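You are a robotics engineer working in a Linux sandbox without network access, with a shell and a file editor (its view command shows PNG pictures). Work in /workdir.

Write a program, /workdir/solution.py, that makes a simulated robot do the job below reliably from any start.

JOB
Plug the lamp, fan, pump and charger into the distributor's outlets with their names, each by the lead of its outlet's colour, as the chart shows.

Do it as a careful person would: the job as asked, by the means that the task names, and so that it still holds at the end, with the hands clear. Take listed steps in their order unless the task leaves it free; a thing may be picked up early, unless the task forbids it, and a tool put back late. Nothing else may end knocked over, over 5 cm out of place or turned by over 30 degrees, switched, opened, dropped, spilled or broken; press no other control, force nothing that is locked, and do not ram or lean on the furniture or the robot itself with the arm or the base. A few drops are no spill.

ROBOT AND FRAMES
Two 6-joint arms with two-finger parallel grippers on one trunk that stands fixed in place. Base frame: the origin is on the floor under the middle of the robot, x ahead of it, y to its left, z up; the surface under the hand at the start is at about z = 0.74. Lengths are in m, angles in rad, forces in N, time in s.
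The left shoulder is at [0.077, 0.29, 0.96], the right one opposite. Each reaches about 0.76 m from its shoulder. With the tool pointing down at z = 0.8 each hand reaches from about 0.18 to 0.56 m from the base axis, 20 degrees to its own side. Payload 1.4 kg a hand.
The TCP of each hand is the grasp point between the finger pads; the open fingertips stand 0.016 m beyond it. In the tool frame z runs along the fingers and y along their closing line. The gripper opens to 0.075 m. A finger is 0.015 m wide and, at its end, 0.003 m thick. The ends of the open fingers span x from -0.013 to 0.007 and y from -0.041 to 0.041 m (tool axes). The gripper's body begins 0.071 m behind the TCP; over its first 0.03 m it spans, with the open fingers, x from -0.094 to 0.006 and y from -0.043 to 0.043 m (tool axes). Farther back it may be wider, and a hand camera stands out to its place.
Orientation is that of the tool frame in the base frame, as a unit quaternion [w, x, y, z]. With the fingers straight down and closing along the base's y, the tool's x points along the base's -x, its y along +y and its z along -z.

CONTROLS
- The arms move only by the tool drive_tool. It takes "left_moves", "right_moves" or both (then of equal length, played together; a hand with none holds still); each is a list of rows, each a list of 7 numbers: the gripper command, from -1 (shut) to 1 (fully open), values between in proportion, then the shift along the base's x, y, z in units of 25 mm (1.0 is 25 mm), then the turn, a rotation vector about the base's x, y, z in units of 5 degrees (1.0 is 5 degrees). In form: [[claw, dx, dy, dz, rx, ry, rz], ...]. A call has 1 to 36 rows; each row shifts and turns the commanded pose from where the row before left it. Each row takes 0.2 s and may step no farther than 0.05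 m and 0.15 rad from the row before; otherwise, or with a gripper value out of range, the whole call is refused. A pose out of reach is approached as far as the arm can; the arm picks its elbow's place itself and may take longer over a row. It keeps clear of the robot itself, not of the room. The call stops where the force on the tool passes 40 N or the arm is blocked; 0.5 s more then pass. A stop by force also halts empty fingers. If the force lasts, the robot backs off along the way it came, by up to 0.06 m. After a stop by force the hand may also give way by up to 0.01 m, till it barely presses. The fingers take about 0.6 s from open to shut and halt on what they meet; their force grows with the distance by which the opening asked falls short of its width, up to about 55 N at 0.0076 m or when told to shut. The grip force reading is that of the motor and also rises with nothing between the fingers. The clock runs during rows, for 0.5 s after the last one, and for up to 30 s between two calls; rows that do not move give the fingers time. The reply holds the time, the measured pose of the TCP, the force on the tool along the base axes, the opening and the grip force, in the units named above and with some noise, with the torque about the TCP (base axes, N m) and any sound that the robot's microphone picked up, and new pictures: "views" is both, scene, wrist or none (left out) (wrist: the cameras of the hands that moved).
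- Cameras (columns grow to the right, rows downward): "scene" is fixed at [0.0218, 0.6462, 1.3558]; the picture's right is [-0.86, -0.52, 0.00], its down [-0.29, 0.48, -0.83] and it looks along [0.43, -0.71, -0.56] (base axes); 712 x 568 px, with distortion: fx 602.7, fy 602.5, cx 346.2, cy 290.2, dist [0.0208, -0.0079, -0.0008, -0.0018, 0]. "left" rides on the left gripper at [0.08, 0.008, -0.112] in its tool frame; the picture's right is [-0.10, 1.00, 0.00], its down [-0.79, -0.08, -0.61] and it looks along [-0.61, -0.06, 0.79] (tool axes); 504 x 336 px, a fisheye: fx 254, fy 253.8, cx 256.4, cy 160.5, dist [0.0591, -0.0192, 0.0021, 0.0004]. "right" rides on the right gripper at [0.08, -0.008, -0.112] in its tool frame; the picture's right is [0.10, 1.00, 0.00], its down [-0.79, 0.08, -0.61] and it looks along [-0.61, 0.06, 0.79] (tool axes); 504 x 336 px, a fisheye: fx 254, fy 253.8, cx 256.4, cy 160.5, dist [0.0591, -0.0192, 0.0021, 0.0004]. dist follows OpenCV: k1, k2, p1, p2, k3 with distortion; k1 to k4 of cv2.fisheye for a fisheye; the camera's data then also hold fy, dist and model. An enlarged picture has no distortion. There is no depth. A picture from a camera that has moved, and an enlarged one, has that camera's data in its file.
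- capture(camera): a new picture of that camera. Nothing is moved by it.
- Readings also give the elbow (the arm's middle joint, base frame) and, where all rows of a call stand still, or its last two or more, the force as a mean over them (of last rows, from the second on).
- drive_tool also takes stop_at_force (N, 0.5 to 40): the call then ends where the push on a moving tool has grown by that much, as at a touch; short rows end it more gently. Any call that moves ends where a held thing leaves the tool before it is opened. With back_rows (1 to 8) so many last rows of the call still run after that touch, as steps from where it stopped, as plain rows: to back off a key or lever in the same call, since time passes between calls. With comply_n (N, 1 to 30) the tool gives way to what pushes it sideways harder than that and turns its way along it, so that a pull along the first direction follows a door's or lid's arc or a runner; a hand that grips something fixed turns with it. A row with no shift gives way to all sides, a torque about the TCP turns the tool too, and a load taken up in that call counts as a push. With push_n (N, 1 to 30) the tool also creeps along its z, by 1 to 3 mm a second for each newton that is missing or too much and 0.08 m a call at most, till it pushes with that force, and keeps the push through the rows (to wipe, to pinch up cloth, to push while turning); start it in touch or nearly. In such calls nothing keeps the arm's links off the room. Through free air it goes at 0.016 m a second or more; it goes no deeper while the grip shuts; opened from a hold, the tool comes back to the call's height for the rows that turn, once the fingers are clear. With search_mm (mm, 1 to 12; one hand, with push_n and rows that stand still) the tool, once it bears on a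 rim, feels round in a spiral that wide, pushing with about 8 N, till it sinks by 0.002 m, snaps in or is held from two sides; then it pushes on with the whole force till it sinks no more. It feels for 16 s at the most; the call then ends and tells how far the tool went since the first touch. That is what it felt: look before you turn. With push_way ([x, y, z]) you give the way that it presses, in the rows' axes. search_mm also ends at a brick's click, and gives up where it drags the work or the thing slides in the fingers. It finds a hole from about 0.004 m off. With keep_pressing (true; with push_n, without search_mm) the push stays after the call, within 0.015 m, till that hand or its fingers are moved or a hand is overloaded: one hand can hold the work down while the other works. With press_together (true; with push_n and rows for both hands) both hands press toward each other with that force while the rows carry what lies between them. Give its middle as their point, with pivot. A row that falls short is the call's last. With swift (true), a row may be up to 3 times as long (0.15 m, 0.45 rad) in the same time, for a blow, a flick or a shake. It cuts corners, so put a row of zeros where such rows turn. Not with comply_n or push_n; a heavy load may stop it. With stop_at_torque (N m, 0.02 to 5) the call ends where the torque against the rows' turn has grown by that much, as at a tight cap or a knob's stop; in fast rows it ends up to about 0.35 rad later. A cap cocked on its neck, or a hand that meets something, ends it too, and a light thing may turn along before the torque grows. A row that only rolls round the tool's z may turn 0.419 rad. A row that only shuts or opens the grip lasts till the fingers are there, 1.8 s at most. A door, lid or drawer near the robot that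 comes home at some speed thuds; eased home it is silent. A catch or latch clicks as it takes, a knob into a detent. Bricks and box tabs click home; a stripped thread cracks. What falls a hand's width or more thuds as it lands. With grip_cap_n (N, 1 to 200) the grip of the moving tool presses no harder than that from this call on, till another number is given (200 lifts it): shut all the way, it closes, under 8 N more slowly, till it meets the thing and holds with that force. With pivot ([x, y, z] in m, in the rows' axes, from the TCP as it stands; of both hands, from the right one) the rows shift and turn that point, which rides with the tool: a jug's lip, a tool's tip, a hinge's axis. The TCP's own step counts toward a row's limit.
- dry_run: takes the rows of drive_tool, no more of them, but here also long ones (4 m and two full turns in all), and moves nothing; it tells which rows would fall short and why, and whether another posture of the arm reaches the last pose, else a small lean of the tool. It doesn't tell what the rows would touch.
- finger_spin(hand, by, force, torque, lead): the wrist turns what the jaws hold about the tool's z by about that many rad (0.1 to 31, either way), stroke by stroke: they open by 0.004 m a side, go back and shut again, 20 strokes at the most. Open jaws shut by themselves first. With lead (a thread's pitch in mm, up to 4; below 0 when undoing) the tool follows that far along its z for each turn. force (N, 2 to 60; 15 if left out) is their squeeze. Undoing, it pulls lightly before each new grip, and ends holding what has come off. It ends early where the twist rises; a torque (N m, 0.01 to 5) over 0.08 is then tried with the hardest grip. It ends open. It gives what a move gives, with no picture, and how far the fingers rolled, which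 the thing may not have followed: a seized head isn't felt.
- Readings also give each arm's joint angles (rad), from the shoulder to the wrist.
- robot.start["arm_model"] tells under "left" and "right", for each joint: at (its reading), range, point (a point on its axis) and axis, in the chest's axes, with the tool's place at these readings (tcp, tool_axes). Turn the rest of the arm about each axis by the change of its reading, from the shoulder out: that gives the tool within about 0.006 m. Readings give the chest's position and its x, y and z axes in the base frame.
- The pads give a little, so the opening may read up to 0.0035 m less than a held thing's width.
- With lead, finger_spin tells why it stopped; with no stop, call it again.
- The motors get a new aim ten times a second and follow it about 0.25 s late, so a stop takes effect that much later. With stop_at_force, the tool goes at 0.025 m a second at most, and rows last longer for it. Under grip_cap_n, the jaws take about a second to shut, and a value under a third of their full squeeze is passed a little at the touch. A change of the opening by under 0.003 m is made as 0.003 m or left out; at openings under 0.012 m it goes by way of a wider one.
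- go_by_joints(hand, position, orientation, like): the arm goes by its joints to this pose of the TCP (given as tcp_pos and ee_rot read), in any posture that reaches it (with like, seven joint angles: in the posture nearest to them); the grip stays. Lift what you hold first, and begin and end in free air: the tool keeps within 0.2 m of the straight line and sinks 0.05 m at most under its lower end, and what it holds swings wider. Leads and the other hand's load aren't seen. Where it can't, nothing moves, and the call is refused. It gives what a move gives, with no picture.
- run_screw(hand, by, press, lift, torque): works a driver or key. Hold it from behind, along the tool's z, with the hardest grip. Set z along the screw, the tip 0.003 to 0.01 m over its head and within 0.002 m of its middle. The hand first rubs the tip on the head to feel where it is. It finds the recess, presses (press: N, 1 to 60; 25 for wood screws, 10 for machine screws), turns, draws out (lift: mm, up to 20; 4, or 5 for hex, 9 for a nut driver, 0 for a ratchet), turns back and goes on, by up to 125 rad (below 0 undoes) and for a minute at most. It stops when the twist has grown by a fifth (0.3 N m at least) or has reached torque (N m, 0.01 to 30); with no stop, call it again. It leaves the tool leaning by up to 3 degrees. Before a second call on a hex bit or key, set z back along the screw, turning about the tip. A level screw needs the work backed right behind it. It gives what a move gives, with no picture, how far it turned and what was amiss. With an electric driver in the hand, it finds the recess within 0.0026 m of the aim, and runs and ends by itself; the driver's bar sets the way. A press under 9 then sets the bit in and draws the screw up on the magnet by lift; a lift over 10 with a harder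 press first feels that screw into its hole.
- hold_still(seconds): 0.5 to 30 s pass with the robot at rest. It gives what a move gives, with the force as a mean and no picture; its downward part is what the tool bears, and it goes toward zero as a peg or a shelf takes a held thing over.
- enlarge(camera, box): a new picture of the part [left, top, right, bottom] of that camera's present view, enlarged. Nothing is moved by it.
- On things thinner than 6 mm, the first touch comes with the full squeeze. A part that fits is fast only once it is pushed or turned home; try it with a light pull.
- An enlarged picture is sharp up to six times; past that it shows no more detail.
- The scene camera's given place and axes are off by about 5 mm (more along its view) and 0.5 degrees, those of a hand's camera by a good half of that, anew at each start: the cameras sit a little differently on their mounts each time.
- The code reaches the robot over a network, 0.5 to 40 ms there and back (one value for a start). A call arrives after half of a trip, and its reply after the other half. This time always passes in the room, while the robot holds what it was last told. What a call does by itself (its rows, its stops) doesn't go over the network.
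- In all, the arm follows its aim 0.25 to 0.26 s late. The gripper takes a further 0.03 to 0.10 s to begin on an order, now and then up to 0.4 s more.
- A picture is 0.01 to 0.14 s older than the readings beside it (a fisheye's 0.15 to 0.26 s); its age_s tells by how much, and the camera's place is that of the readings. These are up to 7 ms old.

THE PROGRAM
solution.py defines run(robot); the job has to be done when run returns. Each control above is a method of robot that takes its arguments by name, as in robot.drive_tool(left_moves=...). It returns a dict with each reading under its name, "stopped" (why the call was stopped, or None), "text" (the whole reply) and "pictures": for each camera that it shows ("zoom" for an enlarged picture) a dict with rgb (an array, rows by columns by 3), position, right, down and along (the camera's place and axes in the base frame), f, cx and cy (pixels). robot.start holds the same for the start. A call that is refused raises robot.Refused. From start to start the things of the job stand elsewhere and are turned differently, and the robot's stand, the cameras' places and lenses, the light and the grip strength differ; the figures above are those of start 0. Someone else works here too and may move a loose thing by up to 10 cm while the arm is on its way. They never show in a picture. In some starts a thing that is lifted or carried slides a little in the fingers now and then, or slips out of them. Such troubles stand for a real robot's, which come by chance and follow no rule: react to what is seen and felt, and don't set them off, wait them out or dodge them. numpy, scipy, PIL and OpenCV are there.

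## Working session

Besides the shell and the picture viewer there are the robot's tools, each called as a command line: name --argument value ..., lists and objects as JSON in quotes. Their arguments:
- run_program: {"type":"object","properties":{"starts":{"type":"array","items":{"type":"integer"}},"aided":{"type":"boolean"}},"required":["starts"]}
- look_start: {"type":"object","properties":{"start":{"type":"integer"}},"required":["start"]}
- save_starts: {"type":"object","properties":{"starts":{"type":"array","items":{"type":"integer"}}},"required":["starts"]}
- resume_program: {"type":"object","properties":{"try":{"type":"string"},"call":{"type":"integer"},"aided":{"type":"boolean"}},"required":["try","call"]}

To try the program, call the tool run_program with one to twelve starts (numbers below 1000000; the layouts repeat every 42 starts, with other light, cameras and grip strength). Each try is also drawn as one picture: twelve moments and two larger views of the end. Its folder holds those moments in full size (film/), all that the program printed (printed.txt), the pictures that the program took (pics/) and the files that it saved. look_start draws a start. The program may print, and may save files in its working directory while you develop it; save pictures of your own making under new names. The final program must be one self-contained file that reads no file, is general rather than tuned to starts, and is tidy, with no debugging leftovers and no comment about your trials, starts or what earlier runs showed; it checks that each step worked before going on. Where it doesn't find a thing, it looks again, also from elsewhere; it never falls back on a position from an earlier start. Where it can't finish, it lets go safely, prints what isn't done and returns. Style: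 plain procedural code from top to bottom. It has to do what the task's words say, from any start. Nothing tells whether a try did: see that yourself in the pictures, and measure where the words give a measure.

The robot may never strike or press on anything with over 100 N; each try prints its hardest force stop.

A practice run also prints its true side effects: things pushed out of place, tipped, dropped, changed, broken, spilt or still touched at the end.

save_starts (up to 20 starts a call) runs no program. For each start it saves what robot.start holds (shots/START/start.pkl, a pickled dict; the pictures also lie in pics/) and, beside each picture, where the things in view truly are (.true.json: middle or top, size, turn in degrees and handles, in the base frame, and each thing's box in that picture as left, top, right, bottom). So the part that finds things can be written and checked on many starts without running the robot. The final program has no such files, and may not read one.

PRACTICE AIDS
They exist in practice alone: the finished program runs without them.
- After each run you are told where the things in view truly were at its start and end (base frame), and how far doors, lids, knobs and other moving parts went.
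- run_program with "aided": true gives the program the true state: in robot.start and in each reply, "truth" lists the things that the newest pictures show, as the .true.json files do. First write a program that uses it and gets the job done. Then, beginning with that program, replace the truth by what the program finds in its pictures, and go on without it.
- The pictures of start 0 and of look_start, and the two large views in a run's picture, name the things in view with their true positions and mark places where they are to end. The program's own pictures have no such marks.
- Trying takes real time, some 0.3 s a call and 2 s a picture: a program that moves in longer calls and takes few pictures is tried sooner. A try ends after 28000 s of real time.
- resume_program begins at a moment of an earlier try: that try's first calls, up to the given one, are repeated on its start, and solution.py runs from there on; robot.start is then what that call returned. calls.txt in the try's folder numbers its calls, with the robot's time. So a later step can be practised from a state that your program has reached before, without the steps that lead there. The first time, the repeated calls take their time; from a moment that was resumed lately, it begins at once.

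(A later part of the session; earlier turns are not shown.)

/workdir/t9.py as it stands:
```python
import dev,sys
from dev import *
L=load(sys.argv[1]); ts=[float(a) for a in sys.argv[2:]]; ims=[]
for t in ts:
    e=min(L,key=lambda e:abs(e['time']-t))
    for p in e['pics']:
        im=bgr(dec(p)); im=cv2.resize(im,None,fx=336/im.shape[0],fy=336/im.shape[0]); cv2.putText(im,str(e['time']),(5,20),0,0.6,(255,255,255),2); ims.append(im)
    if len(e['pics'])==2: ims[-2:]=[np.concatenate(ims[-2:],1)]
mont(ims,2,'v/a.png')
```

```bash
cd /workdir && rm -f v/*.png && awk '$1>640 && $1<830' runs/023_start33/log.txt | grep -v "locate\|near" | cut -c1-150 | grep -v "score 0.[34]"; python3 t9.py 023_start33 654.1 679.6 704.1 724.4 745 788.3
```

```text
 649.5       yellow score 1.25 at (-70.7,-156.8,16.2 h-53.6 p-1.3) fit 0.22 fill 1.00
 649.5       yellow score 1.15 at (-76.3,-148.0,25.5 h-52.8 p7.4) fit 0.60 fill 1.00
 649.5       yellow score 0.88 at (-62.8,-165.1,6.2 h-50.4 p-9.9) fit 0.13 fill 1.00
 649.5       yellow score 0.58 at (-66.4,-163.9,7.8 h-59.8 p14.0) fit 0.08 fill 1.00
 649.5       yellow score 0.54 at (-64.4,-158.3,6.7 h-46.5 p0.2) fit 0.10 fill 1.00
 649.5       yellow score 0.54 at (-65.5,-166.5,16.2 h-55.7 p-27.5) fit 0.05 fill 1.00
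 649.5       yellow score 0.51 at (-55.4,-167.0,15.3 h-21.0 p-22.6) fit -0.01 fill 0.61
 649.5       yellow score 0.50 at (-58.2,-190.0,7.9 h-92.9 p-2.1) fit 0.02 fill 0.18
 649.5    close-up (-76.3,-148.0,25.5 h-52.8 p7.4) fit 0.60 TRUE [0.409, -0.138, 0.764] yaw 31.0 tilt 97
 649.5    grip swept 0.1 opening 0.03 higher 0
 654.1       yellow score 1.12 at (-71.4,-155.9,8.4 h134.5 p5.1) fit 0.19 fill 1.00
 654.1       yellow score 1.04 at (-63.0,-166.9,7.3 h142.4 p1.4) fit 0.21 fill 0.95
 654.1       yellow score 0.93 at (-81.7,-146.8,8.9 h135.2 p-1.7) fit 0.04 fill 0.69
 654.1       yellow score 0.67 at (-91.7,-119.4,26.4 h-54.5 p-58.7) fit 0.02 fill 0.33
 654.1       yellow score 0.52 at (-60.5,-151.7,7.9 h101.8 p-1.1) fit 0.02 fill 0.38
 654.1       yellow score 0.51 at (-85.7,-129.3,23.3 h-53.1 p-60.6) fit 0.09 fill 0.64
 654.1       yellow score 0.50 at (-84.6,-143.6,16.6 h143.9 p-19.2) fit 0.03 fill 0.63
 654.1    close-up None TRUE [0.409, -0.138, 0.764] yaw 31.0 tilt 97
 669.6       yellow score 1.18 at (-70.2,-160.0,8.2 h-54.2 p2.2) fit 0.70 fill 1.00
 669.6       yellow score 0.72 at (-86.2,-130.5,6.7 h112.7 p-0.3) fit 0.31 fill 0.31
 669.6       yellow score 0.58 at (39.3,523.3,7.3 h-3.9 p0.2) fit 0.38 fill 0.52
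 669.6       yellow score 0.55 at (-108.0,-51.1,6.9 h-93.1 p-0.1) fit 0.11 fill 0.35
 669.6       yellow score 0.54 at (-101.9,-45.6,7.4 h-80.2 p0.8) fit 0.16 fill 0.44
 669.6       yellow score 0.52 at (-110.5,-9.7,10.0 h98.8 p4.9) fit 0.10 fill 0.14
 669.6       yellow score 0.51 at (-109.6,-24.9,6.6 h-97.8 p-3.9) fit 0.12 fill 0.34
 669.6       yellow score 0.51 at (-109.0,13.2,9.7 h95.0 p1.8) fit 0.08 fill 0.17
 669.6       yellow score 1.20 at (-71.0,-154.2,9.4 h-54.4 p-0.4) fit 0.66 fill 1.00
 669.6       yellow score 0.72 at (-29.8,-399.9,8.3 h175.1 p5.9) fit 0.15 fill 0.77
 669.6       yellow score 0.66 at (-84.1,-129.6,7.2 h113.2 p-0.0) fit 0.27 fill 0.40
 669.6       yellow score 0.58 at (-42.3,-399.3,9.1 h175.7 p7.6) fit 0.05 fill 0.46
 669.6       yellow score 0.58 at (-22.0,-400.7,7.7 h-8.7 p-3.9) fit 0.05 fill 0.54
 669.6       yellow score 0.55 at (-54.3,-159.1,7.1 h-18.8 p0.1) fit 0.03 fill 0.39
 669.6       yellow score 0.55 at (-89.0,159.9,6.7 h-96.0 p-0.7) fit 0.08 fill 0.25
 669.6       yellow score 0.54 at (-86.2,176.8,7.3 h-96.4 p-0.5) fit 0.11 fill 0.22
 669.6 survey y(-0.070,-0.160,-54,0.70,1.00)
 669.6 MOVE right yellow (-70.2,-160.0,8.2 h-54.2 p2.2) -> 0.06 style [0.0, 0.55, 0.0, -0.008] roll 0 cost 1.76
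 674.6       yellow score 1.23 at (-71.6,-152.5,22.6 h-52.8 p-4.0) fit 0.31 fill 1.00
 674.6       yellow score 1.13 at (-75.3,-147.6,24.9 h-52.5 p7.6) fit 0.58 fill 0.99
 674.6       yellow score 1.06 at (-75.2,-148.4,8.6 h145.9 p0.1) fit 0.13 fill 0.87
 674.6       yellow score 0.66 at (-65.8,-167.0,7.0 h-60.3 p2.7) fit 0.08 fill 0.99
 674.6       yellow score 0.50 at (-90.8,-143.9,6.9 h173.7 p1.6) fit -0.01 fill 0.15
 674.6    close-up (-75.3,-147.6,24.9 h-52.5 p7.6) fit 0.58 TRUE [0.409, -0.138, 0.764] yaw 31.0 tilt 97
 674.6    grip swept 0.2 opening 0.03 higher 0
 679.6       yellow score 1.10 at (-66.3,-157.8,7.5 h142.0 p1.4) fit 0.20 fill 0.99
 679.6       yellow score 1.00 at (-77.4,-147.7,8.6 h145.7 p7.4) fit 0.12 fill 0.74
 679.6       yellow score 0.78 at (-79.7,-142.4,9.2 h135.2 p1.3) fit 0.03 fill 0.76
 679.6       yellow score 0.60 at (-95.5,-117.6,13.6 h-59.3 p-29.3) fit 0.17 fill 0.51
 679.6       yellow score 0.57 at (-57.1,-158.3,6.5 h117.4 p0.4) fit 0.03 fill 0.85
 679.6    close-up None TRUE [0.409, -0.138, 0.764] yaw 31.0 tilt 97
 698.0       yellow score 1.20 at (-70.1,-137.7,6.7 h-45.5 p-2.3) fit 0.75 fill 1.00
 698.0       yellow score 0.68 at (-91.5,-113.5,7.0 h142.3 p-0.7) fit 0.11 fill 0.43
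 698.0       yellow score 0.64 at (-70.6,-154.8,8.5 h-91.7 p0.6) fit -0.02 fill 0.44
 698.0       yellow score 0.59 at (-53.3,-140.1,8.9 h4.3 p2.6) fit -0.01 fill 0.37
 698.0       yellow score 0.57 at (-105.9,-27.8,6.9 h-91.3 p1.6) fit 0.13 fill 0.58
 698.0       yellow score 0.55 at (-110.0,-13.4,7.1 h102.9 p-1.9) fit 0.11 fill 0.30
 698.0       yellow score 0.53 at (-107.6,10.1,6.8 h94.5 p-1.7) fit 0.18 fill 0.38
 698.0       yellow score 1.08 at (-73.4,-168.9,9.6 h123.0 p3.0) fit 0.68 fill 0.90
 698.0       yellow score 0.91 at (-30.3,-400.7,8.2 h-0.7 p-1.0) fit 0.34 fill 1.00
 698.0       yellow score 0.78 at (4.7,515.5,7.1 h-179.6 p0.7) fit 0.34 fill 0.67
 698.0       yellow score 0.77 at (40.4,515.3,7.5 h0.6 p0.2) fit 0.34 fill 0.63
 698.0       yellow score 0.77 at (-18.8,-402.3,8.3 h-0.3 p0.2) fit 0.16 fill 0.62
 698.0       yellow score 0.77 at (-40.6,-403.4,7.6 h171.3 p2.2) fit 0.11 fill 0.72
 698.0       yellow score 0.70 at (23.0,515.9,9.2 h4.0 p-5.6) fit 0.17 fill 0.66
 698.0       yellow score 0.62 at (48.5,515.2,7.9 h-1.9 p0.4) fit 0.18 fill 0.57
 698.0 survey y(-0.070,-0.138,-46,0.75,1.00)
 698.0 MOVE left yellow (-70.1,-137.7,6.7 h-45.5 p-2.3) -> 0.06 style [0.0, 0.45, 0.0, -0.008] roll 0 cost 1.10
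 704.1       yellow score 1.14 at (-70.4,-156.2,8.0 h139.4 p1.1) fit 0.21 fill 1.00
 704.1       yellow score 1.06 at (-76.6,-150.1,8.4 h144.6 p1.5) fit 0.13 fill 0.88
 704.1       yellow score 0.79 at (-93.1,-127.2,26.8 h136.1 p-58.5) fit 0.03 fill 0.74
 704.1       yellow score 0.62 at (-62.8,-160.6,6.7 h-48.0 p2.6) fit 0.08 fill 1.00
 704.1       yellow score 0.60 at (-88.3,-125.8,7.0 h120.2 p0.0) fit 0.01 fill 0.45
 704.1       yellow score 0.55 at (-65.7,-144.6,9.3 h89.6 p0.3) fit -0.01 fill 0.41
 704.1    close-up None TRUE [0.409, -0.138, 0.764] yaw 31.0 tilt 97
 719.1       yellow score 1.06 at (-72.7,-154.4,9.2 h135.7 p0.9) fit 0.51 fill 0.94
 719.1       yellow score 0.87 at (-47.3,-407.1,7.1 h4.7 p-0.8) fit 0.28 fill 0.93
 719.1       yellow score 0.70 at (-36.7,-403.5,7.8 h-0.7 p2.9) fit 0.11 fill 0.65
 719.1       yellow score 0.69 at (-78.0,-406.9,7.6 h-176.0 p1.9) fit 0.32 fill 0.48
 719.1       yellow score 0.69 at (-59.4,-168.8,4.9 h-52.4 p-1.6) fit 0.66 fill 0.92
 719.1       yellow score 0.62 at (-57.1,-399.6,9.5 h-13.0 p-5.2) fit 0.09 fill 0.63
 719.1       yellow score 0.57 at (-96.4,-405.4,9.6 h2.7 p-2.1) fit 0.06 fill 0.56
 719.1       yellow score 0.52 at (-102.5,-62.1,7.2 h-96.8 p-1.3) fit 0.19 fill 0.20
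 719.1       yellow score 1.23 at (-64.8,-150.8,8.1 h-51.2 p2.2) fit 0.73 fill 1.00
 719.1       yellow score 0.74 at (-88.1,-127.8,6.7 h126.1 p0.8) fit 0.21 fill 0.32
 719.1       yellow score 0.63 at (-52.4,-155.3,6.6 h-26.2 p0.4) fit 0.04 fill 0.68
 719.1       yellow score 0.62 at (-50.7,-401.5,7.3 h169.5 p2.9) fit 0.11 fill 0.56
 719.1       yellow score 0.55 at (-83.8,-116.4,7.6 h104.9 p0.7) fit 0.21 fill 0.17
 719.1       yellow score 0.51 at (-65.2,-168.9,7.1 h-92.5 p-0.3) fit 0.03 fill 0.26
 719.1       yellow score 0.50 at (-66.2,-394.4,7.0 h150.4 p0.0) fit -0.02 fill 0.36
 719.1       yellow score 0.50 at (-39.9,-407.5,7.2 h-35.1 p0.4) fit -0.03 fill 0.31
 719.1 survey y(-0.065,-0.151,-51,0.73,1.00)
 719.1 MOVE right yellow (-64.8,-150.8,8.1 h-51.2 p2.2) -> 0.06 style [0.0, 0.55, 0.0, -0.008] roll 0 cost 4.03
 724.4       yellow score 1.21 at (-57.2,-171.7,6.9 h-67.4 p-6.2) fit 0.22 fill 0.96
 724.4       yellow score 1.14 at (-69.5,-154.9,9.6 h140.2 p-3.3) fit 0.19 fill 0.99
 724.4       yellow score 1.03 at (-76.0,-148.7,8.1 h147.0 p0.5) fit 0.12 fill 0.83
 724.4       yellow score 0.81 at (-63.4,-160.8,9.6 h-52.5 p8.4) fit 0.23 fill 1.00
 724.4       yellow score 0.76 at (-83.5,-139.7,9.1 h130.4 p0.0) fit 0.03 fill 0.69
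 724.4       yellow score 0.73 at (-86.2,-151.3,25.8 h-55.0 p-58.2) fit -0.01 fill 0.15
 724.4       yellow score 0.54 at (-73.7,-146.0,7.4 h117.2 p-3.3) fit 0.14 fill 0.82
 724.4       yellow score 0.52 at (-80.8,-158.9,7.0 h164.8 p-0.0) fit 0.01 fill 0.39
 724.4    close-up None TRUE [0.409, -0.138, 0.764] yaw 31.0 tilt 97
 737.5       yellow score 0.70 at (-82.5,-124.7,7.6 h-62.4 p5.1) fit 0.11 fill 0.77
 737.5       yellow score 0.64 at (-68.6,-143.4,7.1 h-51.0 p0.7) fit 0.21 fill 0.38
 737.5       yellow score 0.62 at (-65.3,-147.3,7.3 h-51.9 p0.8) fit 0.43 fill 0.36
 737.5       yellow score 0.59 at (-95.1,-32.8,7.0 h-82.8 p2.5) fit 0.14 fill 0.31
 737.5       yellow score 0.59 at (-51.0,-400.1,7.2 h165.2 p10.9) fit 0.13 fill 0.49
 737.5       yellow score 0.58 at (-93.6,-45.5,6.1 h-76.8 p-5.7) fit 0.28 fill 0.14
 737.5       yellow score 0.57 at (-102.3,5.6,7.6 h93.1 p-1.9) fit 0.16 fill 0.39
 737.5       yellow score 0.55 at (-57.9,-159.6,7.0 h-177.0 p-0.0) fit 0.02 fill 0.46
 737.5       yellow score 1.09 at (-65.8,-166.4,9.4 h-51.7 p4.9) fit 0.84 fill 0.95
 737.5       yellow score 0.87 at (-44.9,-401.2,8.7 h0.1 p-3.7) fit 0.40 fill 0.89
 737.5       yellow score 0.71 at (-35.3,-406.8,6.9 h178.1 p0.3) fit 0.12 fill 0.82
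 737.5       yellow score 0.71 at (40.7,519.9,7.5 h-4.1 p0.8) fit 0.42 fill 0.60
 737.5       yellow score 0.69 at (5.7,518.3,9.7 h-179.3 p0.4) fit 0.29 fill 0.61
 737.5       yellow score 0.66 at (-64.4,-407.8,7.5 h177.4 p-0.8) fit 0.20 fill 0.37
 737.5       yellow score 0.64 at (-85.3,-142.8,6.8 h123.8 p-0.2) fit 0.23 fill 0.48
 737.5       yellow score 0.60 at (-0.9,508.0,7.5 h-157.8 p6.4) fit 0.14 fill 0.50
 737.5 survey y(-0.066,-0.166,-52,0.84,0.95)
 737.5 MOVE left yellow (-65.8,-166.4,9.4 h-51.7 p4.9) -> 0.06 style [0.0, 0.45, 0.0, -0.008] roll 0 cost 3.79
 743.6       yellow score 1.25 at (-72.1,-154.2,21.9 h-54.2 p-9.3) fit 0.17 fill 1.00
 743.6       yellow score 1.15 at (-75.8,-148.6,24.7 h-52.6 p7.4) fit 0.54 fill 1.00
 743.6       yellow score 0.94 at (-78.0,-144.8,7.3 h107.9 p0.1) fit 0.09 fill 0.82
 743.6       yellow score 0.87 at (-61.9,-165.4,5.5 h-53.5 p-6.8) fit 0.17 fill 1.00
 743.6       yellow score 0.65 at (-67.1,-158.2,7.3 h-52.0 p-5.1) fit 0.14 fill 1.00
 743.6       yellow score 0.57 at (-49.2,-163.9,6.7 h-12.7 p-0.2) fit 0.02 fill 0.33
 743.6       yellow score 0.55 at (-57.7,-182.3,7.8 h-81.1 p-0.0) fit 0.01 fill 0.51
 743.6    close-up (-75.8,-148.6,24.7 h-52.6 p7.4) fit 0.54 TRUE [0.409, -0.138, 0.764] yaw 31.0 tilt 97
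 743.6    grip swept 0.2 opening 0.03 higher True
 748.4       yellow score 1.11 at (-71.7,-155.5,9.3 h135.8 p3.3) fit 0.20 fill 1.00
 748.4       yellow score 1.03 at (-75.4,-148.7,24.8 h-52.6 p7.1) fit 0.63 fill 0.83
 748.4       yellow score 0.94 at (-78.0,-145.1,7.7 h136.3 p-1.9) fit 0.13 fill 0.93
 748.4       yellow score 0.70 at (-82.1,-132.2,7.1 h111.9 p-0.4) fit 0.03 fill 0.35
 748.4       yellow score 0.56 at (-61.0,-153.2,8.5 h120.0 p0.0) fit -0.02 fill 0.52
 748.4       yellow score 0.52 at (-73.9,-145.3,10.4 h96.4 p2.0) fit -0.08 fill 0.64
 748.4    close-up (-75.4,-148.7,24.8 h-52.6 p7.1) fit 0.63 TRUE [0.409, -0.138, 0.764] yaw 31.0 tilt 97
 748.4    grip swept 0.2 opening 0.03 higher True
 757.8    down miss [-0.2  0.3 -1. ]
 759.4    shut 0.0182
 774.7       yellow score 0.72 at (-128.9,-29.3,9.7 h91.1 p0.3) fit 0.06 fill 0.36
 774.7       yellow score 0.66 at (-123.6,-51.4,8.3 h-87.4 p-1.3) fit 0.07 fill 0.46
 774.7       yellow score 0.64 at (37.3,520.7,8.7 h-11.4 p1.9) fit 0.31 fill 0.59
 774.7       yellow score 0.63 at (4.3,523.7,8.4 h-176.9 p-1.2) fit 0.26 fill 0.60
 774.7       yellow score 0.60 at (-119.2,0.3,9.1 h73.9 p-1.4) fit 0.12 fill 0.26
 774.7       yellow score 0.59 at (24.6,526.0,6.8 h-19.4 p3.2) fit 0.18 fill 0.63
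 774.7       yellow score 0.57 at (-126.9,-16.5,6.9 h-125.2 p-0.5) fit 0.10 fill 0.24
 774.7       yellow score 0.56 at (-126.3,-65.1,8.7 h-89.3 p-0.7) fit 0.02 fill 0.50
 774.7       yellow score 0.84 at (-127.6,-142.0,6.5 h109.4 p0.7) fit 0.14 fill 0.86
 774.7       yellow score 0.76 at (-124.0,-151.8,6.6 h-78.7 p0.4) fit 0.28 fill 0.77
 774.7       yellow score 0.68 at (-128.0,-20.0,9.4 h89.4 p-0.2) fit 0.06 fill 0.36
 774.7       yellow score 0.67 at (-25.1,-402.0,7.2 h175.2 p2.3) fit 0.19 fill 0.60
 774.7       yellow score 0.67 at (-124.4,-136.1,9.2 h-85.6 p-5.3) fit 0.50 fill 0.58
 774.7       yellow score 0.61 at (-130.8,-37.9,7.1 h97.9 p-4.0) fit 0.11 fill 0.21
 774.7       yellow score 0.57 at (-121.0,5.4,9.9 h78.6 p1.9) fit 0.15 fill 0.15
 774.7       yellow score 0.56 at (-122.5,-13.9,7.0 h84.3 p0.1) fit 0.07 fill 0.56
 774.7 survey y(-0.124,-0.136,-86,0.50,0.58)
 774.7 MOVE left yellow (-124.4,-136.1,9.2 h-85.6 p-5.3) -> 0.06 style [0.0, 0.45, 0.0, -0.008] roll 0 cost 1.59
 785.1       yellow score 0.90 at (-125.2,-141.9,10.0 h-86.5 p-5.8) fit 0.50 fill 0.65
 785.1    close-up (-125.2,-141.9,10.0 h-86.5 p-5.8) fit 0.50 TRUE [0.36, -0.131, 0.747] yaw 4.0 tilt 89
 785.1    grip swept 0.0 opening 0.03 higher 0
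 788.3       yellow score 0.62 at (-126.9,-125.4,9.7 h-85.7 p0.7) fit 0.19 fill 0.47
 788.3       yellow score 0.57 at (-125.2,-141.9,9.2 h-86.3 p-0.6) fit 0.64 fill 0.22
 788.3    close-up None TRUE [0.36, -0.131, 0.747] yaw 4.0 tilt 89
 803.2       yellow score 0.89 at (-31.3,-400.7,8.0 h179.5 p0.2) fit 0.36 fill 0.97
 803.2       yellow score 0.73 at (-43.9,-402.6,7.1 h167.1 p1.0) fit 0.17 fill 0.53
 803.2       yellow score 0.73 at (-18.0,-405.5,6.9 h-0.4 p0.1) fit 0.14 fill 0.60
 803.2       yellow score 0.64 at (37.1,514.5,8.7 h-1.1 p-0.3) fit 0.24 fill 0.52
 803.2       yellow score 0.63 at (5.8,515.8,7.5 h-176.8 p4.7) fit 0.30 fill 0.55
 803.2       yellow score 0.59 at (-16.8,-397.5,8.4 h27.9 p0.8) fit 0.20 fill 0.49
 803.2       yellow score 0.56 at (21.6,515.9,6.8 h0.3 p-1.4) fit 0.09 fill 0.54
 803.2       yellow score 0.52 at (44.4,515.1,9.5 h-2.0 p-1.1) fit 0.17 fill 0.45
 803.2       yellow score 1.01 at (-124.2,-143.2,6.2 h-84.2 p0.3) fit 0.48 fill 0.99
 803.2       yellow score 0.86 at (-129.2,-127.7,7.2 h113.7 p-1.2) fit 0.24 fill 0.65
 803.2       yellow score 0.79 at (-124.6,-147.2,7.8 h92.8 p0.9) fit 0.37 fill 0.88
 803.2       yellow score 0.55 at (-126.8,-11.0,7.0 h91.5 p-1.6) fit 0.11 fill 0.49
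 803.2       yellow score 0.54 at (-127.6,-119.5,6.8 h100.8 p0.9) fit 0.21 fill 0.40
 803.2       yellow score 0.52 at (-113.8,-157.2,8.4 h-71.7 p-6.2) fit 0.19 fill 0.18
 803.2       yellow score 0.50 at (-121.2,-23.7,7.2 h-89.3 p-0.8) fit 0.28 fill 0.28
 803.2 survey y(-0.124,-0.143,-84,0.48,0.99)
 803.2 MOVE right yellow (-124.2,-143.2,6.2 h-84.2 p0.3) -> 0.06 style [0.2, 0.55, 0.0, -0.008] roll 0 cost 2.83
 810.6       yellow score 1.13 at (-125.0,-148.2,10.7 h-75.4 p-31.6) fit 0.25 fill 0.97
 810.6       yellow score 0.93 at (-124.4,-144.0,7.1 h-85.6 p-2.9) fit 0.53 fill 0.79
 810.6    close-up (-124.4,-144.0,7.1 h-85.6 p-2.9) fit 0.53 TRUE [0.36, -0.131, 0.747] yaw 4.0 tilt 89
 810.6    grip swept 0.0 opening 0.036 higher 0
 815.1       yellow score 1.08 at (-121.9,-157.1,8.2 h-75.1 p-0.1) fit 0.26 fill 0.87
 815.1       yellow score 0.94 at (-123.3,-145.4,6.6 h-87.2 p1.2) fit 0.58 fill 0.54
 815.1    close-up (-123.3,-145.4,6.6 h-87.2 p1.2) fit 0.58 TRUE [0.36, -0.131, 0.747] yaw 4.0 tilt 89
 815.1    grip swept 0.0 opening 0.036 higher 0
 823.6    down miss [-1.5 -0.9 -2.9]
 825.1    shut 0.0132
```

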